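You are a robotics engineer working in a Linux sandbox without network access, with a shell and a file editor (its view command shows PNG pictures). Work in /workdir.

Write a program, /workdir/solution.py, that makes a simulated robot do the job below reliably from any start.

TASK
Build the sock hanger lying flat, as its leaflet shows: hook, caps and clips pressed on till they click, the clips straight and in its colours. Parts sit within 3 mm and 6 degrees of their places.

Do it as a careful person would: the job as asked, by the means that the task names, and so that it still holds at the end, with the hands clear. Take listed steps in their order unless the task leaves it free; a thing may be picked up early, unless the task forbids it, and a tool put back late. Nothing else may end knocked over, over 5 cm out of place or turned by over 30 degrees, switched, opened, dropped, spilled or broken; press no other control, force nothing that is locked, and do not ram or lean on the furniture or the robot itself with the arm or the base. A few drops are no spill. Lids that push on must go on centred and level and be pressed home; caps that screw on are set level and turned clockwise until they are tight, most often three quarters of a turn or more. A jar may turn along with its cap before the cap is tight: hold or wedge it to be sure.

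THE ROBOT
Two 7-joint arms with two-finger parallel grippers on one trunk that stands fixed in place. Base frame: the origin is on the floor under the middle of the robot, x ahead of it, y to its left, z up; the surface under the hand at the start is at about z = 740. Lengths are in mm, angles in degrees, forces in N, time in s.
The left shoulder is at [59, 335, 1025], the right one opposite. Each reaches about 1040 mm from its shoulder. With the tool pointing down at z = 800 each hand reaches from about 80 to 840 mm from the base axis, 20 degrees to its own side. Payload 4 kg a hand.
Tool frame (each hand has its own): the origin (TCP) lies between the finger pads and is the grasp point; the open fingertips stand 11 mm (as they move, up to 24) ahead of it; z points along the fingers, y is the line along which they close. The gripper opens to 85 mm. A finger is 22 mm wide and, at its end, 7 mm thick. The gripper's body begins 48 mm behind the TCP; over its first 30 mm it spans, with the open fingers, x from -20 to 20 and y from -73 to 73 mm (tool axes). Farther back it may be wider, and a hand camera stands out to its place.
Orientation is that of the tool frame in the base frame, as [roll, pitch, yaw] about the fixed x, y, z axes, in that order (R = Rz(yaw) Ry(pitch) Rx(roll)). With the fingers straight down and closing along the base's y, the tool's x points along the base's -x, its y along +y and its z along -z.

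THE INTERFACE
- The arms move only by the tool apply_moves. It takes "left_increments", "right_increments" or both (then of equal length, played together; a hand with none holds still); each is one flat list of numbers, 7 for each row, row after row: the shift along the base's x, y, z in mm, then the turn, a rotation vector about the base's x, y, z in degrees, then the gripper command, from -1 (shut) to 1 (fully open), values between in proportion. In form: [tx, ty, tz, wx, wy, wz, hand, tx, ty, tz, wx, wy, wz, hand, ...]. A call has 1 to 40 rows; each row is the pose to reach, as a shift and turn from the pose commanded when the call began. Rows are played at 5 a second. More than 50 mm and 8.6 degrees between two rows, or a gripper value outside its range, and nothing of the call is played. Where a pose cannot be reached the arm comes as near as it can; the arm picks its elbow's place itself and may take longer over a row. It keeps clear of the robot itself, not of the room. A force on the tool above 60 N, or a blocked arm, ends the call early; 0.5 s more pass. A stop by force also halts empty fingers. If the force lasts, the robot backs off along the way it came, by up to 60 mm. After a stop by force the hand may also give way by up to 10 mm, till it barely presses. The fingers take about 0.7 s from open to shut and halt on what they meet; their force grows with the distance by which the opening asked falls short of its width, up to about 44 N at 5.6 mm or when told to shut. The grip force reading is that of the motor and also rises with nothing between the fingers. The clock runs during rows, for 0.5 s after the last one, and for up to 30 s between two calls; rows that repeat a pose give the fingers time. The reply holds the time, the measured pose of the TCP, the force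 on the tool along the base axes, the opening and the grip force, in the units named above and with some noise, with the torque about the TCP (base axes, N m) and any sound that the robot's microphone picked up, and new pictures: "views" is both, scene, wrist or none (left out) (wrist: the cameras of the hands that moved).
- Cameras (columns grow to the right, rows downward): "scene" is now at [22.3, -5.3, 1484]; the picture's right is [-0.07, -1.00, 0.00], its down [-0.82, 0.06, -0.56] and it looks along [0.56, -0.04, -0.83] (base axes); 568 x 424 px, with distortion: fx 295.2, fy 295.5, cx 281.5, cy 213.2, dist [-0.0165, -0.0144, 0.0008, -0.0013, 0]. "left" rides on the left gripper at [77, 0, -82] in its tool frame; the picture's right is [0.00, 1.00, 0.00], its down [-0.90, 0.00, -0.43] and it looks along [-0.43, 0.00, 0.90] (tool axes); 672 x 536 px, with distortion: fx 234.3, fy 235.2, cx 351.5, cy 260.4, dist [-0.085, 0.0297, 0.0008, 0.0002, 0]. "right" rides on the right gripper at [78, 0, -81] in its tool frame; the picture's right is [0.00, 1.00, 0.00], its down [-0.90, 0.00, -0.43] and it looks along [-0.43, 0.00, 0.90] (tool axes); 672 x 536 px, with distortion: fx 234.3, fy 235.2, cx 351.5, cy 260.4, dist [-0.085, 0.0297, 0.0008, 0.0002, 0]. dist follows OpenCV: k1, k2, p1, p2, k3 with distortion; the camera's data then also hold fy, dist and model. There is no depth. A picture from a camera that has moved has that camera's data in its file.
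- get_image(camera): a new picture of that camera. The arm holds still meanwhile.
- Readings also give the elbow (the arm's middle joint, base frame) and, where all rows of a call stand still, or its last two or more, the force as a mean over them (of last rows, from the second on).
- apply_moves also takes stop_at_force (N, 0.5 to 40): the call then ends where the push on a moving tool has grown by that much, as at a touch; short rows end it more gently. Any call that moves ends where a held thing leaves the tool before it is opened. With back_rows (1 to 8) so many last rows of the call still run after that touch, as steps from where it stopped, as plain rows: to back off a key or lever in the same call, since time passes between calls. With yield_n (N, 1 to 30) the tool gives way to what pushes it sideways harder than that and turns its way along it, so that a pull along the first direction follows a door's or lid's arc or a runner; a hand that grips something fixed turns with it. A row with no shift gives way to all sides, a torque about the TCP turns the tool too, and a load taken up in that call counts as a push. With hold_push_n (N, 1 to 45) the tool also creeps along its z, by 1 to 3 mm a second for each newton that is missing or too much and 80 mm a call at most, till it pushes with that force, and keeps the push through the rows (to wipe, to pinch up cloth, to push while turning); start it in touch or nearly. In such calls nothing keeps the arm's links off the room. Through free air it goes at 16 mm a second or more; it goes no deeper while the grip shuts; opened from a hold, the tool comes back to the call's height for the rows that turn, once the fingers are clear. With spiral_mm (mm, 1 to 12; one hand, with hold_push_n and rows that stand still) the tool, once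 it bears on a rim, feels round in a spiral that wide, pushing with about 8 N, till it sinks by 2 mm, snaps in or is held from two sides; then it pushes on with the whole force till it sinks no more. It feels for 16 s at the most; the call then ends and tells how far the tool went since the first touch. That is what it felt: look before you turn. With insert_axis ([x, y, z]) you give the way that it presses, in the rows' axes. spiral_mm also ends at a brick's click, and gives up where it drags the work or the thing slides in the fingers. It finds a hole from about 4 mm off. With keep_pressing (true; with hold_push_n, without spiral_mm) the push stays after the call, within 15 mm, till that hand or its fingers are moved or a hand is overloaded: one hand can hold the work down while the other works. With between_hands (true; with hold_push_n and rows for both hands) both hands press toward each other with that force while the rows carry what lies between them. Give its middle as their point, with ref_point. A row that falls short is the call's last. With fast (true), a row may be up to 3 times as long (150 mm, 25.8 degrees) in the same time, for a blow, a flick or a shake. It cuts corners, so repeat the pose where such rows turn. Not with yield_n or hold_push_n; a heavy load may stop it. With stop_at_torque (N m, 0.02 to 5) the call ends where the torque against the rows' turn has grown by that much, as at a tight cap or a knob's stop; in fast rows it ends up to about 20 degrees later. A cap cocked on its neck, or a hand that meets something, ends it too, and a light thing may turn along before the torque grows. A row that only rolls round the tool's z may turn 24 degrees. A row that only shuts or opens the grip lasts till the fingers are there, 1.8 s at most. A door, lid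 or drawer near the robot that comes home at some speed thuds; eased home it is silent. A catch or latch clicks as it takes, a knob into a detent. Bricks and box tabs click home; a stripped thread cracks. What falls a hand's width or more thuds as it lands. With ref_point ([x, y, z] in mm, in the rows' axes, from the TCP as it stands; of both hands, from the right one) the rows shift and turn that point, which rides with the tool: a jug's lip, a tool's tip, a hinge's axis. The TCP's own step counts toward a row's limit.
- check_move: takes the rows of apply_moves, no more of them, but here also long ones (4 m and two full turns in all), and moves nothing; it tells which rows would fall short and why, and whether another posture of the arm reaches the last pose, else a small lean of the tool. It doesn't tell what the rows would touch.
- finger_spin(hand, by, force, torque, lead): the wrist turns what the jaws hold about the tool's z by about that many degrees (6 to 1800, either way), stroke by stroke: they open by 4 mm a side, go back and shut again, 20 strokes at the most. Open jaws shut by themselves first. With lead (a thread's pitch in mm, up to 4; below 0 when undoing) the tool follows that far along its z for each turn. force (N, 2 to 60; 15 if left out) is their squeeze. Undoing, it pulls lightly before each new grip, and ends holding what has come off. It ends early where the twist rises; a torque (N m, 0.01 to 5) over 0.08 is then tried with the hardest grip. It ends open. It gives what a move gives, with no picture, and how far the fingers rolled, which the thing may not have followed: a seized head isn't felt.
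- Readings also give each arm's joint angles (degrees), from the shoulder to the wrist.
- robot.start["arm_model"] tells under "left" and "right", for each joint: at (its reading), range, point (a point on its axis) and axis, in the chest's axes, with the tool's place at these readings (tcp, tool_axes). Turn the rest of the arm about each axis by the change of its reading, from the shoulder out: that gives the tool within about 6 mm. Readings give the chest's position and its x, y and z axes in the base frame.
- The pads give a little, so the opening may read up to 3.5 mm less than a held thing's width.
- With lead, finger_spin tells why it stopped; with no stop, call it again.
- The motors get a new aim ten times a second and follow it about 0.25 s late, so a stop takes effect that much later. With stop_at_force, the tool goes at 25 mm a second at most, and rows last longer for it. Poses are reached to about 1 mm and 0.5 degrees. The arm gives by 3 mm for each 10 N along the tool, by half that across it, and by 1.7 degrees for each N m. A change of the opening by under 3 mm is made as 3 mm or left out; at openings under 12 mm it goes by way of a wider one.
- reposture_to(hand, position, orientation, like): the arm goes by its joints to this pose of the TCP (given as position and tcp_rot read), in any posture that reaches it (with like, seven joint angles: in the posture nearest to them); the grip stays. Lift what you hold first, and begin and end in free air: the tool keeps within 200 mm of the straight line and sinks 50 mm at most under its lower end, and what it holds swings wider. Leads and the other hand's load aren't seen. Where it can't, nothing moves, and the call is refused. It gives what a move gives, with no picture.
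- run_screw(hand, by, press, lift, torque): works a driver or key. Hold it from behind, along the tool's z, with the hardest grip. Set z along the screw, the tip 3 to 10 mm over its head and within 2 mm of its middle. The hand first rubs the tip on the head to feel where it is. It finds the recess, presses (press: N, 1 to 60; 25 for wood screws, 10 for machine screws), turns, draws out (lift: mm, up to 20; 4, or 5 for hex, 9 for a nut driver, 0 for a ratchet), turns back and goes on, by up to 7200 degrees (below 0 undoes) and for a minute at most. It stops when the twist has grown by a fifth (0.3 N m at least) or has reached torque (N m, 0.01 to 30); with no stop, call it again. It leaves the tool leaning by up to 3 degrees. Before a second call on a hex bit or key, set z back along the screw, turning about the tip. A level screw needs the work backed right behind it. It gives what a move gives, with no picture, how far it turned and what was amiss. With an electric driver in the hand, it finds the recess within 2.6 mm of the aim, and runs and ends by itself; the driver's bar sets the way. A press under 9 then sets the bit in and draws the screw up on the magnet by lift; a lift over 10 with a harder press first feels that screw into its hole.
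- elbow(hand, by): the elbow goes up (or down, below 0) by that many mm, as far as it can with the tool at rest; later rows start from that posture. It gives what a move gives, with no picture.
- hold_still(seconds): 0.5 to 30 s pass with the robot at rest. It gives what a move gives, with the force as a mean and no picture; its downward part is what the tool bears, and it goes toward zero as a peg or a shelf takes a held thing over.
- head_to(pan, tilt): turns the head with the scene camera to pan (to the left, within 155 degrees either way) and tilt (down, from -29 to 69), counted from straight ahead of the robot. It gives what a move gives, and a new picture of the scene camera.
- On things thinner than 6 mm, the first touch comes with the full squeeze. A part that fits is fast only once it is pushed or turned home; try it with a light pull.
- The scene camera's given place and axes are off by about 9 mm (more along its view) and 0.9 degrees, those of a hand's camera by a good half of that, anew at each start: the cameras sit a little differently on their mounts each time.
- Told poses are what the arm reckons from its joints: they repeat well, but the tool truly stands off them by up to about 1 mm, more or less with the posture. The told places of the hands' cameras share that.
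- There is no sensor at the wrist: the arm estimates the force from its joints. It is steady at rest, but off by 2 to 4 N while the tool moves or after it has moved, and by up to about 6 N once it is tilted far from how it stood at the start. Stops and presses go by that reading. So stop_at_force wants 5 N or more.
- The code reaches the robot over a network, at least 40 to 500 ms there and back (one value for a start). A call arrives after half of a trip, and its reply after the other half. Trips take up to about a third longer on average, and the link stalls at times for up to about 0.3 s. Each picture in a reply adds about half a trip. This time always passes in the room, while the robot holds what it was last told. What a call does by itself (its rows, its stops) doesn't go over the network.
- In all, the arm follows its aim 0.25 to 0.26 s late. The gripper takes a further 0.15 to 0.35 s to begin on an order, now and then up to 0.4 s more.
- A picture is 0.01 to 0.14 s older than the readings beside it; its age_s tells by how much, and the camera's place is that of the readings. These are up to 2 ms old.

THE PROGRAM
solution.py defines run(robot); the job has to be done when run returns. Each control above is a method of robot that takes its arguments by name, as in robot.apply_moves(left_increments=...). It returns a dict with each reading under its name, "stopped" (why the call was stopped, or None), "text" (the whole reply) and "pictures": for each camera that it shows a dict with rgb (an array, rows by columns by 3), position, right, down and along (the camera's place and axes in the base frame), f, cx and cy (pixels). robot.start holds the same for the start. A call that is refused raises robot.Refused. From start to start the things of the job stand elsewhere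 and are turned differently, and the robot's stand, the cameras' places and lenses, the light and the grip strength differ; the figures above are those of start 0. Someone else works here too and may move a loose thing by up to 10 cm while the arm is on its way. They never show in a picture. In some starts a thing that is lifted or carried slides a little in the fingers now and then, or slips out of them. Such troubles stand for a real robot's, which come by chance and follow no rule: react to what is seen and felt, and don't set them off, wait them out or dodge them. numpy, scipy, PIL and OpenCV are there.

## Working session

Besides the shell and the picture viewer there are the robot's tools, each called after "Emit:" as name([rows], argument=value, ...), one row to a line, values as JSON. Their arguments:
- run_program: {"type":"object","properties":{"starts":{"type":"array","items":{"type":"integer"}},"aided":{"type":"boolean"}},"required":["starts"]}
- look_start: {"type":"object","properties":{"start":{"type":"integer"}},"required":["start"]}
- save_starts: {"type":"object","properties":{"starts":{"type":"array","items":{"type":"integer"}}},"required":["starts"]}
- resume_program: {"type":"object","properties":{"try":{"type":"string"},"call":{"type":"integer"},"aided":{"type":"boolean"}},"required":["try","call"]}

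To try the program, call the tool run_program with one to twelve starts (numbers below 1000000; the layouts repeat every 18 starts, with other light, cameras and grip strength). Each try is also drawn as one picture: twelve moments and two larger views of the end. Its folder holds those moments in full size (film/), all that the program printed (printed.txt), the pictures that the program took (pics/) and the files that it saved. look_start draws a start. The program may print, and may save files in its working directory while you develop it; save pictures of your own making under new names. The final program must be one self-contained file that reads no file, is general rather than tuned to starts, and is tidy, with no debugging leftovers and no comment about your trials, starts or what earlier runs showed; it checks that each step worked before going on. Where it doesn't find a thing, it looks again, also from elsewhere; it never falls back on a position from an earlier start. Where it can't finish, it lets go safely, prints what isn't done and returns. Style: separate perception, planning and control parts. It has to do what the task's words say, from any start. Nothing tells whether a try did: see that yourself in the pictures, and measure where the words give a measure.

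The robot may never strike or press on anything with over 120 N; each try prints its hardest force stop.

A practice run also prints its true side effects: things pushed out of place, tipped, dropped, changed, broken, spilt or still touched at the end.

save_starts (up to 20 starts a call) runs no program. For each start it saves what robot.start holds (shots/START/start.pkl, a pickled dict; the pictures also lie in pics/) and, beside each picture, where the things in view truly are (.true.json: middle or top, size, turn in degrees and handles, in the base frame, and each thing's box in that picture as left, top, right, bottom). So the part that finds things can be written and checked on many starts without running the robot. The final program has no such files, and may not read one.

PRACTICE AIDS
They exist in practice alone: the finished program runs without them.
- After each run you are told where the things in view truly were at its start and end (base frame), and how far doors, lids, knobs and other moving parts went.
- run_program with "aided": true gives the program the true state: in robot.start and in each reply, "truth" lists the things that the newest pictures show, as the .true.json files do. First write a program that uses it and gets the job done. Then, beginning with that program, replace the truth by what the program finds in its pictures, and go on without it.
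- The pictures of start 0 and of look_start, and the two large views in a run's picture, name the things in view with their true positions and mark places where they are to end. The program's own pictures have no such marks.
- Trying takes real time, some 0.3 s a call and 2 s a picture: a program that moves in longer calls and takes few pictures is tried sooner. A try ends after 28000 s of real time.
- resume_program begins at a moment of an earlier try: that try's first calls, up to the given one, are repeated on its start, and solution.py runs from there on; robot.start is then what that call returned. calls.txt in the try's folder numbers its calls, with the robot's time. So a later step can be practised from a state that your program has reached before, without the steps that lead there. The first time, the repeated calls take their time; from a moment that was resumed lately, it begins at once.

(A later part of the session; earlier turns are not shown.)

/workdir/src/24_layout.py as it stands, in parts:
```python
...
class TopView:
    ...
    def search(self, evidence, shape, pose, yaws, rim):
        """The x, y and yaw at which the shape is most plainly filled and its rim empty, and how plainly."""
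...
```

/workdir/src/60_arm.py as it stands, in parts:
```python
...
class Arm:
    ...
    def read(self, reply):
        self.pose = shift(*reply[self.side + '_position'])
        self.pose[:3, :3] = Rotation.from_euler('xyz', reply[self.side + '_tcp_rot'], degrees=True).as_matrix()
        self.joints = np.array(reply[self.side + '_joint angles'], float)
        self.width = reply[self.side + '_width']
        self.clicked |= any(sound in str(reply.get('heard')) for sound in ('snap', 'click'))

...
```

Emit:
run_program(starts=[51,52,53,54,55,56])

```text
start 51: the program ran to its end; ended at 1258 s after 627 calls; force stops 0; side effects: none; picture: runs/033_start51/film.png
truly, at the start (base frame, mm): white hanger frame middle [548.0, -13.0, 760.0], turned -86.0 degrees; teal hanger bar middle [420.0, -38.0, 760.0], turned -90.0 degrees; grey hanger link middle [749.0, 365.0, 752.0], turned 64.0 degrees; grey hanger link middle [669.0, -450.0, 755.0], turned -151.0 degrees; teal hanger hook middle [663.0, -277.0, 756.0], turned -134.0 degrees; black press cap middle [666.0, -9.0, 755.0], turned 121.0 degrees; black press cap middle [716.0, 171.0, 755.0], turned 76.0 degrees; black press cap middle [715.0, -74.0, 755.0], turned -86.0 degrees; black press cap middle [753.0, -103.0, 746.0], turned 145.0 degrees; red hanger clip middle [529.0, 401.0, 756.0], turned 11.0 degrees; yellow hanger clip middle [405.0, -336.0, 756.0], turned 84.0 degrees; blue hanger clip middle [423.0, 166.0, 756.0], turned -107.0 degrees; blue hanger clip middle [520.0, -343.0, 756.0], turned -90.0 degrees; yellow hanger clip middle [413.0, -455.0, 756.0], turned 72.0 degrees; red hanger clip middle [569.0, 196.0, 756.0], turned 112.0 degrees; blue hanger clip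 middle [467.0, -260.0, 756.0], turned -60.0 degrees
truly, at the end (base frame, mm): white hanger frame middle [615.0, -41.0, 760.0], turned -90.0 degrees; teal hanger bar middle [497.0, -42.0, 761.0], turned -90.0 degrees; grey hanger link middle [541.0, 109.0, 766.0], turned -90.0 degrees; grey hanger link middle [541.0, -191.0, 766.0], turned -90.0 degrees; teal hanger hook middle [673.0, -41.0, 756.0], turned -89.0 degrees; black press cap middle [492.0, -192.0, 770.0], turned 121.0 degrees; black press cap middle [589.0, 109.0, 770.0], turned 76.0 degrees; black press cap middle [589.0, -191.0, 770.0], turned -56.0 degrees; black press cap middle [493.0, 108.0, 770.0], turned 144.0 degrees; red hanger clip middle [459.0, 27.0, 756.0], turned -90.0 degrees; yellow hanger clip middle [555.0, -110.0, 756.0], turned -90.0 degrees; blue hanger clip middle [459.0, 73.0, 756.0], turned -90.0 degrees; blue hanger clip middle [555.0, -18.0, 756.0], turned -90.0 degrees; yellow hanger clip middle [555.0, 28.0, 756.0], turned -90.0 degrees; red hanger clip middle [555.0, 74.0, 756.0], turned -90.0 degrees; blue hanger clip middle [555.0, -64.0, 756.0], turned -90.0 degrees
Trouble: the right arm was stopped: stopped in row 6 (right hand): the held thing left the tool; the commanded pose is now the measured one
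Trouble: the fingers missed the teal hook
Trouble: the right arm was stopped: stopped in row 6 (right hand): the held thing left the tool; the commanded pose is now the measured one
Trouble: the right arm was stopped: stopped in row 6 (right hand): the held thing left the tool; the commanded pose is now the measured one
The sock hanger is built.

start 52: the program ran to its end; ended at 966 s after 581 calls; force stops 0; side effects: none; picture: runs/033_start52/film.png
truly, at the start (base frame, mm): white hanger frame middle [711.0, -111.0, 760.0], turned -90.0 degrees; teal hanger bar middle [525.0, -112.0, 760.0], turned -90.0 degrees; grey hanger link middle [819.0, 221.0, 755.0], turned -30.0 degrees; grey hanger link middle [820.0, -526.0, 755.0], turned -89.0 degrees; teal hanger hook middle [787.0, -348.0, 756.0], turned 105.0 degrees; black press cap middle [843.0, 75.0, 746.0], turned 121.0 degrees; black press cap middle [784.0, 325.0, 755.0], turned -142.0 degrees; black press cap middle [861.0, -203.0, 746.0], turned -158.0 degrees; black press cap middle [777.0, -268.0, 755.0], turned 90.0 degrees; red hanger clip middle [515.0, 240.0, 756.0], turned 119.0 degrees; yellow hanger clip middle [464.0, -193.0, 749.0], turned -82.0 degrees; blue hanger clip middle [627.0, 245.0, 756.0], turned -5.0 degrees; blue hanger clip middle [588.0, -549.0, 757.0], turned -6.0 degrees; yellow hanger clip middle [520.0, -508.0, 756.0], turned 117.0 degrees; red hanger clip middle [614.0, -15.0, 756.0], turned -176.0 degrees; blue hanger clip middle [578.0, -191.0, 756.0], turned 21.0 degrees
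truly, at the end (base frame, mm): white hanger frame middle [720.0, -106.0, 760.0], turned -88.0 degrees; teal hanger bar middle [603.0, -108.0, 761.0], turned -88.0 degrees; grey hanger link middle [643.0, 42.0, 766.0], turned -89.0 degrees; grey hanger link middle [651.0, -258.0, 766.0], turned -89.0 degrees; teal hanger hook middle [778.0, -105.0, 756.0], turned -89.0 degrees; black press cap middle [690.0, 44.0, 770.0], turned 123.0 degrees; black press cap middle [595.0, 41.0, 770.0], turned -138.0 degrees; black press cap middle [603.0, -258.0, 770.0], turned -159.0 degrees; black press cap middle [699.0, -256.0, 770.0], turned 92.0 degrees; red hanger clip middle [563.0, -41.0, 756.0], turned -88.0 degrees; yellow hanger clip middle [566.0, -133.0, 756.0], turned -88.0 degrees; blue hanger clip middle [660.0, -85.0, 756.0], turned -88.0 degrees; blue hanger clip middle [568.0, -224.0, 756.0], turned -89.0 degrees; yellow hanger clip middle [659.0, -38.0, 756.0], turned -88.0 degrees; red hanger clip middle [657.0, 8.0, 756.0], turned -88.0 degrees; blue hanger clip middle [661.0, -130.0, 756.0], turned -88.0 degrees
The sock hanger is built.

start 53: the program ran to its end; ended at 991 s after 584 calls; force stops 0; side effects: none; picture: runs/033_start53/film.png
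truly, at the start (base frame, mm): white hanger frame middle [665.0, 35.0, 760.0], turned -90.0 degrees; teal hanger bar middle [497.0, 11.0, 760.0], turned -105.0 degrees; grey hanger link middle [806.0, 415.0, 753.0], turned -106.0 degrees; grey hanger link middle [898.0, -227.0, 746.0], turned -121.0 degrees; teal hanger hook middle [725.0, -382.0, 756.0], turned 91.0 degrees; black press cap middle [769.0, 259.0, 755.0], turned -116.0 degrees; black press cap middle [804.0, 337.0, 746.0], turned -173.0 degrees; black press cap middle [707.0, -196.0, 755.0], turned -119.0 degrees; black press cap middle [799.0, -57.0, 746.0], turned -121.0 degrees; red hanger clip middle [497.0, 290.0, 756.0], turned 169.0 degrees; yellow hanger clip middle [475.0, -248.0, 756.0], turned -101.0 degrees; blue hanger clip middle [593.0, 173.0, 756.0], turned -163.0 degrees; blue hanger clip middle [580.0, -404.0, 756.0], turned 155.0 degrees; yellow hanger clip middle [419.0, -348.0, 749.0], turned -101.0 degrees; red hanger clip middle [597.0, 333.0, 756.0], turned 164.0 degrees; blue hanger clip middle [597.0, -20.0, 756.0], turned 17.0 degrees
truly, at the end (base frame, mm): white hanger frame middle [678.0, 25.0, 760.0], turned -90.0 degrees; teal hanger bar middle [561.0, 24.0, 761.0], turned -90.0 degrees; grey hanger link middle [604.0, 174.0, 766.0], turned 91.0 degrees; grey hanger link middle [605.0, -126.0, 766.0], turned -89.0 degrees; teal hanger hook middle [736.0, 27.0, 756.0], turned -88.0 degrees; black press cap middle [652.0, 175.0, 770.0], turned -116.0 degrees; black press cap middle [556.0, 174.0, 770.0], turned -171.0 degrees; black press cap middle [653.0, -125.0, 770.0], turned -119.0 degrees; black press cap middle [557.0, -126.0, 770.0], turned -134.0 degrees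; red hanger clip middle [619.0, -90.0, 756.0], turned -89.0 degrees; yellow hanger clip middle [523.0, 0.0, 756.0], turned -90.0 degrees; blue hanger clip middle [618.0, 48.0, 756.0], turned -89.0 degrees; blue hanger clip middle [523.0, -91.0, 756.0], turned -90.0 degrees; yellow hanger clip middle [523.0, 46.0, 756.0], turned -89.0 degrees; red hanger clip middle [618.0, 140.0, 756.0], turned -90.0 degrees; blue hanger clip middle [619.0, 2.0, 756.0], turned -90.0 degrees
Trouble: the right arm was stopped: stopped in row 10 (right hand): the held thing left the tool; the commanded pose is now the measured one
The sock hanger is built.

start 54: the program ran to its end; ended at 1179 s after 652 calls; force stops 1, the hardest at 98 N; side effects: none; picture: runs/033_start54/film.png
truly, at the start (base frame, mm): white hanger frame middle [515.0, -15.0, 760.0], turned -90.0 degrees; teal hanger bar middle [329.0, -15.0, 760.0], turned -90.0 degrees; grey hanger link middle [610.0, 408.0, 755.0], turned -35.0 degrees; grey hanger link middle [555.0, -405.0, 755.0], turned -90.0 degrees; teal hanger hook middle [631.0, -113.0, 756.0], turned -53.0 degrees; black press cap middle [505.0, 447.0, 746.0], turned 147.0 degrees; black press cap middle [661.0, 118.0, 746.0], turned -161.0 degrees; black press cap middle [606.0, -205.0, 755.0], turned 31.0 degrees; black press cap middle [738.0, -378.0, 746.0], turned 84.0 degrees; red hanger clip middle [416.0, 39.0, 756.0], turned 10.0 degrees; yellow hanger clip middle [262.0, -233.0, 749.0], turned -78.0 degrees; blue hanger clip middle [425.0, 160.0, 756.0], turned -135.0 degrees; blue hanger clip middle [387.0, -307.0, 756.0], turned 175.0 degrees; yellow hanger clip middle [490.0, -242.0, 756.0], turned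 -25.0 degrees; red hanger clip middle [430.0, 360.0, 756.0], turned -90.0 degrees; blue hanger clip middle [301.0, -347.0, 756.0], turned 85.0 degrees
truly, at the end (base frame, mm): white hanger frame middle [522.0, -5.0, 760.0], turned -91.0 degrees; teal hanger bar middle [406.0, -4.0, 761.0], turned -91.0 degrees; grey hanger link middle [451.0, 146.0, 766.0], turned -91.0 degrees; grey hanger link middle [447.0, -154.0, 766.0], turned -91.0 degrees; teal hanger hook middle [580.0, -6.0, 756.0], turned -90.0 degrees; black press cap middle [403.0, 146.0, 770.0], turned 72.0 degrees; black press cap middle [499.0, 145.0, 770.0], turned -45.0 degrees; black press cap middle [495.0, -155.0, 770.0], turned 60.0 degrees; black press cap middle [399.0, -154.0, 770.0], turned 83.0 degrees; red hanger clip middle [366.0, -72.0, 756.0], turned -91.0 degrees; yellow hanger clip middle [368.0, 19.0, 756.0], turned -90.0 degrees; blue hanger clip middle [463.0, 18.0, 756.0], turned -90.0 degrees; blue hanger clip middle [366.0, -118.0, 756.0], turned -92.0 degrees; yellow hanger clip middle [462.0, -73.0, 756.0], turned -91.0 degrees; red hanger clip middle [462.0, -120.0, 756.0], turned -90.0 degrees; blue hanger clip middle [369.0, 112.0, 756.0], turned -92.0 degrees
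Trouble: the left arm was stopped: stopped in row 6 (left hand): the held thing left the tool; the commanded pose is now the measured one
The sock hanger is built.

start 55: the program ran to its end; ended at 1138 s after 665 calls; force stops 0; side effects: none; picture: runs/033_start55/film.png
truly, at the start (base frame, mm): white hanger frame middle [700.0, 85.0, 760.0], turned -89.0 degrees; teal hanger bar middle [514.0, 83.0, 760.0], turned -89.0 degrees; grey hanger link middle [765.0, 479.0, 755.0], turned 98.0 degrees; grey hanger link middle [785.0, -315.0, 755.0], turned -178.0 degrees; teal hanger hook middle [778.0, -137.0, 756.0], turned -43.0 degrees; black press cap middle [873.0, 442.0, 746.0], turned 81.0 degrees; black press cap middle [774.0, 279.0, 755.0], turned -176.0 degrees; black press cap middle [739.0, -336.0, 755.0], turned 174.0 degrees; black press cap middle [840.0, -226.0, 746.0], turned -2.0 degrees; red hanger clip middle [611.0, 128.0, 756.0], turned -17.0 degrees; yellow hanger clip middle [629.0, -333.0, 756.0], turned -46.0 degrees; blue hanger clip middle [563.0, 283.0, 756.0], turned -159.0 degrees; blue hanger clip middle [523.0, -143.0, 756.0], turned 80.0 degrees; yellow hanger clip middle [671.0, -232.0, 756.0], turned 139.0 degrees; red hanger clip middle [509.0, 410.0, 756.0], turned -40.0 degrees; blue hanger clip middle [643.0, -141.0, 756.0], turned 69.0 degrees
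truly, at the end (base frame, mm): white hanger frame middle [711.0, 82.0, 760.0], turned -89.0 degrees; teal hanger bar middle [594.0, 81.0, 761.0], turned -89.0 degrees; grey hanger link middle [634.0, 231.0, 766.0], turned 90.0 degrees; grey hanger link middle [640.0, -69.0, 766.0], turned -89.0 degrees; teal hanger hook middle [768.0, 84.0, 756.0], turned -88.0 degrees; black press cap middle [586.0, 231.0, 770.0], turned 80.0 degrees; black press cap middle [682.0, 231.0, 770.0], turned -174.0 degrees; black press cap middle [593.0, -69.0, 770.0], turned 174.0 degrees; black press cap middle [688.0, -69.0, 770.0], turned -1.0 degrees; red hanger clip middle [557.0, 11.0, 756.0], turned -89.0 degrees; yellow hanger clip middle [555.0, 103.0, 756.0], turned -89.0 degrees; blue hanger clip middle [651.0, 104.0, 756.0], turned -89.0 degrees; blue hanger clip middle [558.0, -35.0, 756.0], turned -89.0 degrees; yellow hanger clip middle [653.0, 12.0, 756.0], turned -89.0 degrees; red hanger clip middle [554.0, 149.0, 756.0], turned -88.0 degrees; blue hanger clip middle [652.0, 58.0, 756.0], turned -89.0 degrees
Trouble: the left arm was stopped: stopped in row 6 (left hand): the held thing left the tool; the commanded pose is now the measured one
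Trouble: the right arm was stopped: stopped in row 4 (right hand): the held thing left the tool; the commanded pose is now the measured one
Trouble: the right arm was stopped: stopped in row 16 (right hand): the held thing left the tool; the commanded pose is now the measured one
The sock hanger is built.

start 56: the program ran to its end; ended at 913 s after 550 calls; force stops 0; side effects: none; picture: runs/033_start56/film.png
truly, at the start (base frame, mm): white hanger frame middle [615.0, 35.0, 760.0], turned -90.0 degrees; teal hanger bar middle [429.0, 35.0, 760.0], turned -90.0 degrees; grey hanger link middle [711.0, 188.0, 755.0], turned -14.0 degrees; grey hanger link middle [815.0, -351.0, 746.0], turned -5.0 degrees; teal hanger hook middle [629.0, -239.0, 756.0], turned 13.0 degrees; black press cap middle [641.0, 290.0, 755.0], turned 59.0 degrees; black press cap middle [607.0, 302.0, 755.0], turned -156.0 degrees; black press cap middle [672.0, -116.0, 755.0], turned -80.0 degrees; black press cap middle [758.0, -257.0, 746.0], turned -96.0 degrees; red hanger clip middle [439.0, 369.0, 756.0], turned 169.0 degrees; yellow hanger clip middle [396.0, -184.0, 756.0], turned 110.0 degrees; blue hanger clip middle [436.0, 258.0, 756.0], turned -98.0 degrees; blue hanger clip middle [504.0, -11.0, 756.0], turned 67.0 degrees; yellow hanger clip middle [564.0, -408.0, 755.0], turned 1.0 degrees; red hanger clip middle [567.0, 484.0, 754.0], turned -129.0 degrees; blue hanger clip middle [520.0, -298.0, 756.0], turned 176.0 degrees
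truly, at the end (base frame, mm): white hanger frame middle [623.0, 40.0, 760.0], turned -90.0 degrees; teal hanger bar middle [506.0, 38.0, 761.0], turned -90.0 degrees; grey hanger link middle [549.0, 189.0, 766.0], turned -89.0 degrees; grey hanger link middle [549.0, -111.0, 766.0], turned -89.0 degrees; teal hanger hook middle [681.0, 40.0, 756.0], turned -90.0 degrees; black press cap middle [596.0, 189.0, 770.0], turned 60.0 degrees; black press cap middle [501.0, 188.0, 770.0], turned -160.0 degrees; black press cap middle [598.0, -111.0, 770.0], turned -79.0 degrees; black press cap middle [502.0, -112.0, 770.0], turned -97.0 degrees; red hanger clip middle [467.0, 107.0, 756.0], turned -90.0 degrees; yellow hanger clip middle [563.0, 108.0, 756.0], turned -90.0 degrees; blue hanger clip middle [467.0, 153.0, 756.0], turned -90.0 degrees; blue hanger clip middle [564.0, 16.0, 756.0], turned -90.0 degrees; yellow hanger clip middle [467.0, 15.0, 756.0], turned -90.0 degrees; red hanger clip middle [468.0, -31.0, 756.0], turned -90.0 degrees; blue hanger clip middle [563.0, 62.0, 756.0], turned -90.0 degrees
Trouble: the fingers missed the yellow clip
The sock hanger is built.
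```

```bash
cd /workdir && grep -n "STOP" runs/033_start54/log.txt | grep -v "far along" | cut -c1-220; awk '/ F \[/{s=$0; sub(/.* F \[/,"",s); sub(/\].*/,"",s); n=split(s,a," "); if (a[1]^2+a[2]^2+a[3]^2>42^2) print FILENAME":"FNR": "$0}' runs/033_*/log.txt | sed 's/  */ /g' | cut -c1-200 | head -20; for s in 51 56; do ./lg 033_start$s g "fingers missed"; done
```

```text
661:  #345 635s l 6 [451.0 278.2 819.4 y-66.6 p11.8 r0.1] F [-0.  0. -1.] w0.0  STOP e tool; the commanded pose is now the measured one 
868:    #458 836s r 9 [468.3 -89.4 787.5 y0.1 p4.5 r-0.5] F [-1.  0.  0.] w0.0 {'stop_at_force': 8} STOP  stop); the commanded pose is now the measured one 
runs/033_start54/log.txt:873: #461 842s r 8 [466.3 -91.2 773.7 y-0.0 p3.3 r-0.3] F [ 3. 0. 47.] w0.0 {'hold_push_n': 45} 
runs/033_start55/log.txt:648: #337 590s l 8 [650.7 103.2 775.3 y0.0 p10.8 r0.2] F [ 0. 0. 46.] w18.4 {'hold_push_n': 45} STOP tside); the commanded pose is now the measured one HEARD snap
runs/033_start56/log.txt:188: #100 189s r 8 [653.4 35.4 789.3 y-0.2 p10.2 r0.3] F [ 0. -0. 47.] w0.0 {'hold_push_n': 45} STOP locked; the commanded pose is now the measured one HEARD snap
runs/033_start56/log.txt:637: #333 553s r 8 [569.3 106.8 777.3 y-0.4 p11.7 r-0.1] F [-1. -1. 47.] w18.5 {'hold_push_n': 45} STOP locked; the commanded pose is now the measured one HEARD snap
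183: !! TROUBLE the fingers missed the teal hook
961: !! TROUBLE the fingers missed the yellow clip
```

```bash
cd /workdir && W=200 ./lg 033_start54 835 885; echo; ./lg 033_start55 644 656; echo; ./lg 033_start56 185 192;  ./lg 033_start56 950 985; echo; ./lg 033_start51 165 205
```

```text
 fresh yellow clip r0 [504.7 -211.5 h65.0] s0.70 moved [ 1.19 -0.3 0. ]
< next_plan Plan(right G(yellow clip r0 [504.7 -211.5 h65.0] s0.70 tool[493.5 -235.4 777.4 y65.0 p12.0 r-0.0] w18.6 o34.6) -> <the frame's clip 5>) (0.0s)
> pick G(yellow clip r0 [504.7 -211.5 h65.0] s0.70 tool[493.5 -235.4 777.4 y65.0 p12.0 r-0.0] w18.6 o34.6)
 #437 804s r 5 [493.6 -235.3 801.0 y65.0 p11.9 r-0.0] F [0. 0. 1.] w34.0
 #438 806s r 7 [494.1 -235.3 777.9 y65.0 p11.9 r-0.0] F [-0. 0. 1.] w34.0 s8
 #439 808s r 1 [494.2 -235.3 778.1 y65.0 p11.9 r-0.0] F [-0. 0. 1.] w18.4
 #440 810s r 6 [493.7 -235.7 820.6 y65.0 p11.9 r-0.1] F [ 0. -0. -1.] w17.3
> mount <the frame's clip 5>
 #441 813s r 13 [451.3 -90.7 799.9 y-0.0 p12.2 r-0.1] F [-1. 1. 1.] w17.3
 #442 picture 443_right
 held yellow clip r0 [481.5 -91.1 770.2 h-0.9 t4.9] s0.62 moved [ 4.02 -0.35 -0.74] [ 0.49 -4.55 -0.9 ]
 track frame 0.90 [494.6 -20.9 h-0.0] moved [0.5 -0.0 0.0 h0.1]
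 #443 815s r 2 [466.8 -89.4 799.6 y0.6 p7.4 r-0.4] F [-1. 0. 0.] w17.3
 > thread [467.0 -89.8 792.1 y0.9 p7.4 r-0.5] [467.0 -89.8 781.1 y0.9 p7.4 r-0.5] 3
 #444 816s r 2 [467.2 -89.7 791.9 y1.0 p7.4 r-0.4] F [-0. -0. 1.] w17.3
 #445 818s r 9 [467.7 -89.7 786.9 y1.1 p7.6 r-0.4] F [-1. -0. 1.] w17.3 s8 STOP es on the row's line, as far along as the tool got
 #446 819s r 2 [467.7 -89.9 792.6 y1.1 p7.2 r-0.3] F [-0. 0. -1.] w17.3
 #447 820s r 2 [466.2 -89.9 792.4 y1.1 p7.2 r-0.3] F [ 0. 0. -0.] w17.3
 #448 822s r 9 [465.8 -89.5 787.0 y1.1 p7.2 r-0.3] F [-0. 0. 2.] w17.3 s8 STOP es on the row's line, as far along as the tool got
 #449 823s r 2 [466.2 -89.8 792.3 y0.8 p7.1 r-0.7] F [-1. 0. -0.] w17.3
 #450 824s r 2 [466.7 -91.2 792.4 y0.8 p7.6 r-0.6] F [-0. 0. 0.] w17.3
 #451 827s r 9 [467.7 -90.7 787.1 y0.8 p7.5 r-0.6] F [0. 0. 1.] w17.3 s8 STOP es on the row's line, as far along as the tool got
 #452 828s r 2 [466.9 -90.8 792.5 y0.8 p7.5 r-0.6] F [ 0. 1. -2.] w17.3
 < thread False (0.0s)
 #453 829s r 4 [466.5 -90.9 823.2 y0.8 p7.5 r-0.6] F [-0. 1. -1.] w17.3
 #454 831s r 5 [450.4 -89.9 802.9 y0.8 p7.1 r-0.3] F [-0. 0. 0.] w17.3
 #455 picture 456_right
 held yellow clip r0 [477.2 -90.2 769.3 h0.4 t2.6] s0.67 moved [-0.65 -0.15 -1.38] [ 0.17 -2.82 0.55]
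 track frame 0.87 [493.5 -22.0 h-0.4] moved [-1.1 -1.1 0.0 h-0.3]
 #456 832s r 2 [467.5 -90.5 802.9 y0.1 p4.5 r-0.6] F [-0. -0. 1.] w17.3
 > thread [467.8 -90.2 794.8 y0.1 p4.5 r-0.6] [467.8 -90.2 783.8 y0.1 p4.5 r-0.6] 5
 #457 834s r 2 [467.4 -90.1 795.2 y0.1 p4.6 r-0.6] F [-1. 1. 1.] w17.3
 #458 836s r 9 [468.3 -89.4 787.5 y0.1 p4.5 r-0.5] F [-1. 0. 0.] w0.0 s8 STOP stop)
 < thread True (0.0s)
 #459 838s r 5 [468.0 -88.7 782.2 y0.1 p4.5 r-0.6] F [-0. 1. 1.] w0.0 s8
 > press [480.53 -89.84 765.6 ]
 #460 840s r 8 [466.0 -91.2 773.8 y0.1 p4.1 r-0.4] F [ 1. 1. 33.] w0.0 H32
 #461 842s r 8 [466.3 -91.2 773.7 y-0.0 p3.3 r-0.3] F [ 3. 0. 47.] w0.0 H45
 #462 844s r 8 [465.7 -90.3 773.9 y-0.0 p4.8 r-0.2] F [-0. 1. 2.] w0.0 H2
 #463 846s r 1 [465.6 -92.1 774.4 y0.2 p4.6 r-0.7] F [ 0. -0. 4.] w9.5
 #464 848s r 6 [465.5 -91.7 814.8 y0.2 p4.7 r-0.6] F [-0. 1. 0.] w9.5
 > press_with_fingertips <the frame's clip 5>
 #465 850s r 3 [465.9 -92.1 880.3 y0.2 p4.8 r-0.6] F [-0. 0. -0.] w9.5
 #466 853s r reposture_to [466.2 -92.3 880.8 y0.1 p4.8 r-0.7] F [-0. 0. -1.] w9.5
 #467 854s r 3 [478.7 -90.7 815.1 y-0.1 p-8.1 r0.3] F [-0. 2. 0.] w9.5
 #468 856s r 1 [478.6 -90.8 815.5 y-0.1 p-8.1 r0.3] F [-0. 2. 1.] w85.1
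 #469 picture 470_right
 track frame 0.61 [492.7 -6.9 h-0.3] moved [-0.9 15.1 0.0 h0.0]
 seat the frame's clip 5 [0.5 2.4 0.0 h-19.6]
 > straighten <the frame's clip 5>

 < thread True (0.0s)
 #335 585s l 4 [650.1 103.4 779.1 y-0.4 p11.6 r0.3] F [-1. -0. 7.] w18.4 s8
 > press [662.88 103.73 764.16]
 #336 587s l 8 [650.3 103.6 778.4 y-0.2 p11.5 r0.2] F [-0. 1. 34.] w18.4 H32
 #337 590s l 8 [650.7 103.2 775.3 y0.0 p10.8 r0.2] F [ 0. 0. 46.] w18.4 H45 STOP tside) HEARD snap
 > fill <the frame's clip 3> blue clip r0 [675.7 104.1 h0.5] s0.86
 #338 591s l 1 [651.0 103.6 774.7 y0.1 p10.8 r0.1] F [1. 1. 2.] w27.5
 #339 593s l 6 [650.8 104.3 816.2 y0.1 p10.8 r0.2] F [ 1. -0. -1.] w27.5
 #340 595s l 1 [650.8 104.3 815.9 y0.1 p10.8 r0.2] F [ 1. -1. -1.] w85.2
 #341 picture 342_left
 track frame 0.93 [676.6 80.5 h0.6] moved [0.7 -0.6 0.0 h0.1]
 seat the frame's clip 3 [-0.2 -0.0 0.0 h-0.4]

 #98 184s r 11 [653.1 35.8 790.3 y-0.4 p9.8 r0.1] F [-1. -1. 0.] w0.0 s8 STOP es on the row's line, as far along as the tool got
 > press [646.03 35.51 762.39]
 #99 186s r 8 [652.7 35.3 790.0 y-0.2 p10.4 r0.4] F [-1. 1. 30.] w0.0 H32
 #100 189s r 8 [653.4 35.4 789.3 y-0.2 p10.2 r0.3] F [ 0. -0. 47.] w0.0 H45 STOP locked HEARD snap
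 > fill <the hook> teal hook r0 [639.5 35.5 748.4 h-0.0] s0.88
 #101 190s r 3 [653.7 35.8 814.7 y-0.2 p10.3 r0.3] F [-1. -1. -2.] w0.0
 #102 192s r 1 [653.8 35.7 814.8 y-0.2 p10.3 r0.3] F [-1. -1. -1.] w85.3
 #103 picture 104_right
> look_at yellow clip r0 [568.6 -375.2 753.1 h88.4 t10.2] s0.92 88.36
 #500 826s r 14 [567.4 -427.8 834.2 y88.4 p12.1 r-0.1] F [-0. -0. -0.] w85.3
 #501 picture 502_right
 observe view502 [ 567.36 -417.78 752.56] 110 (0.2s)
 fresh yellow clip r0 [565.4 -376.5 752.9 h90.6 t10.2] s0.82 moved [-3.2 -1.28 -0.23]
< next_plan Plan(right G(yellow clip r0 [565.4 -376.5 752.9 h90.6 t10.2] s0.82 tool[565.7 -402.8 774.5 y90.6 p8.0 r-0.0] w18.6 o44.6) -> [507.2 -204.4 748.4 h0.1]) (0.2s)
> pick G(yellow clip r0 [565.4 -376.5 752.9 h90.6 t10.2] s0.82 tool[565.7 -402.8 774.5 y90.6 p8.0 r-0.0] w18.6 o44.6)
 #502 828s r 5 [565.3 -402.5 799.0 y90.5 p8.0 r0.1] F [ 0. 1. -0.] w45.1
 #503 830s r 8 [565.4 -403.2 774.0 y90.5 p8.0 r0.1] F [-1. -0. 0.] w45.1 s8
 #504 832s r 1 [565.8 -403.2 774.3 y90.5 p8.0 r0.1] F [-1. -0. -0.] w0.0
 !! TROUBLE the fingers missed the yellow clip
> recover
 #505 833s r 4 [566.0 -403.3 815.6 y90.5 p8.0 r0.1] F [-0. 1. -1.] w0.0
 > review
 #506 834s r 3 [565.5 -403.3 880.5 y90.4 p8.0 r0.1] F [ 0. 0. -1.] w84.8
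 #507 838s r 13 [534.1 41.6 940.6 y-0.0 p9.9 r-0.2] F [ 0. -0. -1.] w84.8
 #508 picture 509_right
 track frame 0.94 [599.0 40.1 748.4 h0.4] moved [3.6 -0.3 0.0 h0.6]
 track bar 0.93 [502.8 38.4 748.4 h-0.1] moved [2.3 0.5 0.0 h-0.1]
 track frame 0.94 [598.9 40.0 748.4 h0.4] moved [-0.0 -0.0 0.0 h-0.0]
 track bar 0.93 [502.8 38.5 748.4 h-0.1] moved [0.0 0.1 0.0 h0.0]
 observe view509 [555.38 40.47 748.39] 240 (0.0s)
 #509 841s r 12 [566.8 -404.1 874.0 y0.2 p11.8 r-0.2] F [-0. 0. -1.] w84.8
 #510 picture 511_right
 observe view511 [ 565.8 -403.2 748.39] 170 (0.2s)
 new yellow clip r0 [543.9 -464.9 739.4 h88.6] s0.81
 gone yellow clip r0 [565.4 -376.5 752.9 h90.6 t10.2] s0.82
< next_plan Plan(right G(yellow clip r0 [543.9 -464.9 739.4 h88.6] s0.81 tool[543.4 -484.0 767.0 y88.6 p-6.0 r-0.0] w18.6 o34.6) -> <the bar's clip 4>) (0.2s)
> look_at yellow clip r0 [543.9 -464.9 739.4 h88.6] s0.81 88.60
 #511 848s r 5 [499.9 -259.6 880.0 y0.2 p0.2 r-0.1] F [-1. -0. -2.] w84.8
 #512 850s r reposture_to [499.9 -259.1 880.1 y0.2 p0.2 r-0.0] F [-1. -0. -2.] w84.8
 #513 855s r 22 [506.9 -430.8 839.1 y-159.6 p-10.7 r-9.4] F [-2. 1. 0.] w84.8
 #514 857s r 10 [509.6 -500.8 822.7 y135.1 p-14.9 r-13.2] F [ 0. 1. -1.] w84.8
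 #515 picture 516_right

 new teal hook r0 [624.9 -225.8 748.5 h-48.1] s0.84
 #81 178s r 7 [637.8 -249.6 874.4 y0.0 p12.1 r0.2] F [-0. -0. -0.] w85.2
 #82 picture 083_right
 observe view83 [ 636.2 -249.2 748.54] 170 (1.4s)
 fresh teal hook r0 [624.9 -225.7 748.5 h-48.5] s0.81 moved [0.02 0.16 0. ]
< next_plan Plan(right G(teal hook r0 [624.9 -225.7 748.5 h-48.5] s0.81 tool[623.4 -223.9 781.6 y-48.5 p12.0 r-0.0] w15.0 o31.0) -> <the hook>) (0.0s)
> look_at teal hook r0 [624.9 -225.7 748.5 h-48.5] s0.81 -48.51
 #83 183s r 8 [647.0 -250.8 838.4 y-48.6 p11.9 r0.1] F [-1. -0. 0.] w85.2
 #84 picture 085_right
 observe view85 [ 654.07 -258.63 755.54] 110 (0.7s)
 fresh teal hook r0 [625.1 -225.6 748.5 h-48.4] s0.84 moved [0.16 0.11 0. ]
< next_plan Plan(right G(teal hook r0 [625.1 -225.6 748.5 h-48.4] s0.84 tool[623.6 -223.8 781.6 y-48.4 p12.0 r-0.0] w15.0 o31.0) -> <the hook>) (0.0s)
> pick G(teal hook r0 [625.1 -225.6 748.5 h-48.4] s0.84 tool[623.6 -223.8 781.6 y-48.4 p12.0 r-0.0] w15.0 o31.0)
 #85 186s r 5 [623.5 -223.7 805.5 y-48.5 p12.1 r-0.2] F [-0. 0. -1.] w31.6
 #86 189s r 7 [622.8 -224.2 781.4 y-48.2 p11.9 r-0.0] F [-0. 1. -1.] w31.6 s8
 #87 190s r 1 [623.1 -223.8 780.9 y-48.2 p12.0 r-0.0] F [-1. 1. -1.] w0.0
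 !! TROUBLE the fingers missed the teal hook
> recover
 #88 192s r 4 [623.3 -223.9 816.2 y-48.2 p12.0 r-0.0] F [ 0. 0. -0.] w0.0
 > review
 #89 195s r 8 [519.1 -37.5 941.6 y0.2 p10.0 r-0.2] F [-0. -1. -2.] w85.2
 #90 picture 091_right
 track frame 0.99 [580.4 -38.0 748.5 h0.1] moved [0.1 -0.0 0.0 h-0.0]
 track frame 0.99 [580.4 -38.0 748.5 h0.1] moved [-0.0 0.0 0.0 h-0.0]
 observe view91 [540.29 -38.1 748.54] 240 (2.1s)
 new teal hook r0 [549.8 -223.5 748.5 h-43.0] s0.85
 #91 200s r 6 [624.7 -224.3 874.9 y-0.2 p12.1 r0.3] F [-1. 0. -2.] w85.2
 #92 picture 093_right
 observe view93 [ 623.1 -223.8 748.54] 170 (1.4s)
 gone teal hook r0 [625.1 -225.6 748.5 h-48.4] s0.84
< next_plan Plan(right G(teal hook r0 [549.6 -223.2 748.5 h-43.1] s0.80 tool[547.9 -221.7 781.6 y-43.1 p12.0 r-0.0] w15.0 o31.0) -> <the hook>) (0.0s)
> look_at teal hook r0 [549.6 -223.2 748.5 h-43.1] s0.80 -43.08
 #93 204s r 7 [573.9 -246.4 837.9 y-43.2 p11.9 r-0.1] F [ 0. 0. -1.] w85.2
 #94 picture 095_right
 observe view95 [ 581.74 -253.29 755.54] 110 (1.1s)
 fresh teal hook r0 [549.7 -223.1 748.5 h-43.3] s0.85 moved [0.1 0.11 0. ]
< next_plan Plan(right G(teal hook r0 [549.7 -223.1 748.5 h-43.3] s0.85 tool[548.0 -221.6 781.6 y-43.3 p12.0 r-0.0] w15.0 o31.0) -> <the hook>) (0.0s)
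```

```bash
cd /workdir && cat > /tmp/h.py <<'E'
import re,glob,numpy as np
rows=[]
for f in sorted(glob.glob('runs/02[345]*/log.txt')+glob.glob('runs/033*/log.txt')):
    L=open(f).read().split('\n'); ctx=''
    for i,l in enumerate(L):
        if '> mount' in l: ctx='mount'
        if '> lay_down' in l: ctx='lay'
        m=re.search(r'held (\w+) (\w+) r(\d).* s([\d.]+) moved \[(.*?)\] \[(.*?)\]',l)
        if m and ctx=='mount':
            d=np.array(m[5].split(),float); r=np.array(m[6].split(),float)
            w=re.search(r' w([\d.]+)',L[i-2])
            j=next((k for k in range(i,len(L)) if '> fill' in L[k] or 'TROUBLE' in L[k] or 'thread False' in L[k]),i)
            rows.append((f.split('/')[1],i+1,m[2],float(m[4]),d,r,w and w[1],j-i,L[j].strip()[:30]))
for k in ('clip','cap','link','hook'):
    R=[x for x in rows if x[2]==k]; D=np.array([np.r_[x[4],x[5]] for x in R])
    print(k,len(R),'median',np.median(D,0).round(1),'p5',np.percentile(D,5,0).round(1),'p95',np.percentile(D,95,0).round(1),'score p5',np.percentile([x[3] for x in R],5))
    for x in R:
        if np.abs(x[4]).max()>2.2 or np.abs(x[5]).max()>3 or x[3]<0.55: print('   ',*x)
E
python3 /tmp/h.py; grep -h "force stop\|stop)" runs/*/calls.txt | head -3; sed -n '458,459p' runs/033_start54/calls.txt
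```

```text
clip 251 median [-0.3 -0.2  0.   0.  -0.3 -0.2] p5 [-1.  -0.9 -0.7 -0.2 -0.9 -0.9] p95 [0.9 0.4 1.  0.3 0.4 0.9] score p5 0.64
    023_start10 627 clip 0.75 [ 2.65 -0.15  0.61] [ 0.21 -1.29  0.09] 18.4 11 > fill <the frame's clip 4> bl
    023_start8 888 clip 0.82 [ 4.08 -0.57  1.31] [ 0.11 -1.21  0.04] 17.9 11 > fill <the bar's clip 2> red 
    024_start14 632 clip 0.7 [-0.05  0.38 -3.87] [-0.12  9.68  0.86] 18.0 14 < thread False (0.1s)
    025_start35 1031 clip 0.81 [ 3.74 -0.58  1.08] [ 0.14 -0.91  0.07] 18.4 11 > fill <the bar's clip 2> red 
    025_start36 972 clip 0.77 [ 3.41 -0.3   0.02] [ 0.12 -0.45 -0.34] 18.4 11 > fill <the bar's clip 5> red 
    025_start39 699 clip 0.7 [ 2.42 -0.48 -0.35] [ 0.05 -0.7  -0.03] 18.4 11 > fill <the frame's clip 2> ye
    033_start54 846 clip 0.62 [ 4.02 -0.35 -0.74] [ 0.49 -4.55 -0.9 ] 17.3 13 < thread False (0.0s)
    033_start54 1109 clip 0.81 [ 4.32 -0.43  0.23] [-0.17 -1.   -0.04] 18.0 12 > fill <the bar's clip 2> red 
cap 80 median [-0.3 -0.2 -0.3  0.   0.   0. ] p5 [-0.8 -0.6 -1.1  0.   0.  -0. ] p95 [0.3 0.3 0.2 0.  0.  0. ] score p5 0.79
link 40 median [ 0.4 -0.1  1.6  0.   0.7 -0.1] p5 [-0.2 -0.7  0.5 -0.2 -0.7 -0.5] p95 [1.1 0.3 2.7 0.2 2.  0.3] score p5 0.8195
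    023_start10 279 link 0.9 [0.41 0.04 3.04] [0.01 4.16 0.02] 12.0 22 > fill <the right link> grey l
    024_start11 231 link 0.85 [ 0.94 -0.01  3.32] [ 0.23 -1.03 -0.63] 12.0 21 > fill <the left link> grey li
    024_start14 348 link 0.91 [1.62 0.07 2.34] [ 0.11  1.59 -0.21] 12.1 22 > fill <the left link> grey li
    025_start33 252 link 0.9 [0.51 0.4  2.38] [ 0.13  0.88 -0.06] 12.2 22 > fill <the right link> grey l
    025_start34 377 link 0.91 [0.41 0.18 2.42] [ 0.03  1.68 -0.03] 12.1 21 > fill <the left link> grey li
    033_start51 492 link 0.91 [0.72 0.05 2.6 ] [ 0.06  1.   -0.1 ] 12.0 21 > fill <the left link> grey li
    033_start52 324 link 0.85 [ 0.37 -0.19  2.68] [-0.17 -0.09  0.31] 12.0 21 > fill <the right link> grey l
    033_start53 285 link 0.82 [ 0.08 -0.07  2.22] [ 0.15  0.56 -0.15] 12.0 22 > fill <the right link> grey l
hook 20 median [ 0.6 -0.1 -0.3 -0.2 -2.5  0.1] p5 [-0.  -0.9 -0.7 -0.6 -3.2 -0.4] p95 [ 1.1  0.4  0.5  0.3 -0.   1.4] score p5 0.66
    024_start14 246 hook 0.7 [ 1.08  0.43 -0.24] [-0.1  -3.03 -0.07] 14.8 22 > fill <the hook> teal hook r0
    025_start34 214 hook 0.67 [ 0.59 -0.27 -0.45] [-0.29 -3.24  0.19] 14.8 22 > fill <the hook> teal hook r0
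    025_start35 189 hook 0.73 [ 0.57 -0.02 -0.36] [-0.2  -3.35 -0.06] 14.8 21 > fill <the hook> teal hook r0
    033_start53 187 hook 0.7 [ 0.04 -0.9  -0.44] [-1.19  0.21  3.48] 14.8 21 > fill <the hook> teal hook r0
458 836.0 s apply_moves
459 837.6 s apply_moves
```

```bash
cd /workdir && ls && wc -l src/*.py && cat src/60_arm.py
```

```text
ba.py
base.py
build.sh
cal0.pkl
cam.py
data
dev.py
dev_data.py
ed.py
ex
kin_test.py
lg
ortho.py
pics
rs.py
runs
shots
show_true.py
sm
solution.py
src
src_bak1
start0
t_cal.py
t_cap.py
t_cap2.py
t_col.py
t_comp.py
t_crop.py
t_crop2.py
t_find.py
t_lay2.py
t_layout.py
t_leaf.py
t_link.py
t_lk.py
t_lk_data.py
t_ov.py
t_ov2.py
t_plan.py
t_shape.py
t_sim.py
t_stem.py
t_tmp.py
t_tmp2.py
t_track.py
tx
v
wrap
    88 src/00_head.py
   204 src/10_parts.py
   257 src/20_view.py
   149 src/24_layout.py
   269 src/26_find.py
   216 src/30_scene.py
   228 src/40_kinematics.py
   510 src/44_plan.py
   152 src/60_arm.py
   179 src/62_scout.py
   288 src/64_handler.py
   144 src/70_job.py
  2684 total


# ======================================================================================
# Control: one arm
# ======================================================================================

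PRESS_FORCES, TOUCH_FORCE, LET_UP_FORCE = (32, 45), 8, 2


class Arm:
    """Moves one arm, and keeps track of what it reads and holds."""

    def __init__(self, robot, side):
        self.robot, self.side, self.camera = robot, side, Camera()
        self.kinematics = Kinematics(robot.start, side)
        self.reach = Reach(self.kinematics, side)
        self.clicked, self.grasp = False, None
        self.read(robot.start)
        self.aim, self.opening = self.pose, FULL_OPENING

    def read(self, reply):
        self.pose = shift(*reply[self.side + '_position'])
        self.pose[:3, :3] = Rotation.from_euler('xyz', reply[self.side + '_tcp_rot'], degrees=True).as_matrix()
        self.joints = np.array(reply[self.side + '_joint angles'], float)
        self.width = reply[self.side + '_width']
        self.clicked |= any(sound in str(reply.get('heard')) for sound in ('snap', 'click'))

    @property
    def held(self):
        """The part in the fingers, where it is now."""
        return self.grasp and replace(self.grasp.part, pose=self.pose @ self.grasp.grip)

    def look(self):
        return View(self.robot.get_image(camera=self.side)['pictures'][self.side], self.camera, self.pose, self.width)

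    def play(self, poses, **options):
        """Plays poses as rows. Returns why the arm stopped early, or None."""
        grip = float(np.clip(2 * self.opening / FULL_OPENING - 1, -1, 1))
        stopped = None
        while poses and not stopped:
            rows = []
            for pose in poses[:40]:
                twist = rotation_vector(pose @ inverse(self.aim))
                if rows and np.linalg.norm(twist) > 165:
                    break
                rows.append([*(pose[:3, 3] - self.aim[:3, 3]), *twist, grip])
            reply = self.robot.apply_moves(**{self.side + '_increments': np.ravel(rows).tolist()}, **options)
            self.read(reply)
            self.aim, poses = poses[len(rows) - 1], poses[len(rows):]
            stopped = reply['stopped'] or ('out of reach' if 'out of reach' in reply['text'] else None)
        # The next rows count from here, which makes up for the arm's steady lag but not for its scatter.
        self.aim = self.pose if stopped or 'hold_push_n' in options else halfway(self.aim, self.pose)
        return stopped

    def rows(self, goals, row_shift=ROW_SHIFT):
        """Poses through the goals; the arm dwells at each, so that it cuts no corner."""
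        poses, joints = [self.aim], self.joints
        for goal in goals:
            leg = self.kinematics.path(joints, poses[-1], goal, row_shift)
            poses += leg + [goal] * (1 if goal is goals[-1] else 2)
            for pose in leg if goal is not goals[-1] else ():
                followed = self.kinematics.follow(joints, pose)
                joints = joints if followed is None else followed
        return poses[1:]

    def move(self, *goals, row_shift=ROW_SHIFT):
        """Goes straight through the goals in free air."""
        stopped = self.play(self.rows(goals, row_shift))
        if stopped:
            raise Trouble(f'the {self.side} arm was stopped: {stopped}')

    def try_going(self, *goals, then=()):
        """Goes to the goals by a way that leaves the arm able to go on. Returns whether there is one."""
        load = apply(self.grasp.grip, HULLS[self.grasp.part.kind][::4]) if self.grasp else np.zeros((0, 3))
        route = self.reach.route(self.joints, list(goals), list(then), load)
        for posture, leg in route or ():
            if posture is not None:
                angles = Rotation.from_matrix(self.pose[:3, :3]).as_euler('xyz', degrees=True)
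                self.read(self.robot.reposture_to(hand=self.side, position=self.pose[:3, 3].tolist(),
                                                  orientation=angles.tolist(), like=posture.tolist()))
                self.aim = self.pose
            self.move(*leg)
        return route is not None

    def go(self, *goals, then=()):
        if not self.try_going(*goals, then=then):
            raise Trouble(f'the {self.side} arm finds no way')

    def raised(self, pose, level):
        """A pose, lifted till the hand and its load are clear of all that lies on the board."""
        points = hand_points(0, FULL_OPENING)
        if self.grasp:
            points = np.vstack([points, apply(self.grasp.grip, HULLS[self.grasp.part.kind])])
        return shift(z=max(0.0, level + CARRY_HEIGHT - apply(pose, points)[:, 2].min())) @ pose

    def set_opening(self, opening):
        self.opening = opening
        self.play([self.aim])

    def settle(self, goal):
        """Goes to a near pose, and once more from a little higher if it wasn't reached closely."""
        self.move(goal, row_shift=12)
        if distance(self.pose, goal) > 0.6:
            self.move(shift(z=4) @ goal, goal)

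    def lower(self, goal, row_shift):
        """Goes toward a goal till something is touched. Returns how far above the goal the hand stays."""
        stopped = self.play(self.rows([goal], row_shift), stop_at_force=TOUCH_FORCE)
        if stopped and 'force' not in stopped:
            raise Trouble(f'the {self.side} arm was stopped: {stopped}')
        return self.pose[2, 3] - goal[2, 3]

    def press(self, point):
        """Pushes straight down at a point that the hand is touching, harder till it clicks, and lets up.

        The arm bends aside under the load, so it is led against that bend: else it would drag the work along.
        """
        travel, twist = self.kinematics.give(self.joints, point - place_of(self.pose))
        axis, load = travel / np.linalg.norm(travel), TOUCH_FORCE / 2
        for force in (*PRESS_FORCES, LET_UP_FORCE):
            if self.clicked and force > load:
                continue
            turns = np.outer(np.minimum(np.arange(1, 9) / 4, 1), twist * (force - load) / -axis[2])
            poses = [turned_about(self.aim, place_of(self.aim), vector) for vector in turns]
            if self.play(poses, hold_push_n=force, insert_axis=axis.tolist()):
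                return
            load = force


class Arms:
    """The two arms: one works while the other is parked."""

    def __init__(self, robot):
        self.both = {side: Arm(robot, side) for side in SIDES}
        self.working = self.both['right']

    def __iter__(self):
        """The working arm, then the other."""
        return iter(sorted(self.both.values(), key=lambda arm: arm is not self.working))

    def set_room(self, **changes):
        for arm in self:
            arm.reach.set_room(**changes)

    def park(self):
        self.working.go(self.working.reach.parking)

    def use(self, side):
        if side != self.working.side:
            self.park()
            self.working = self.both[side]
        return self.working
```

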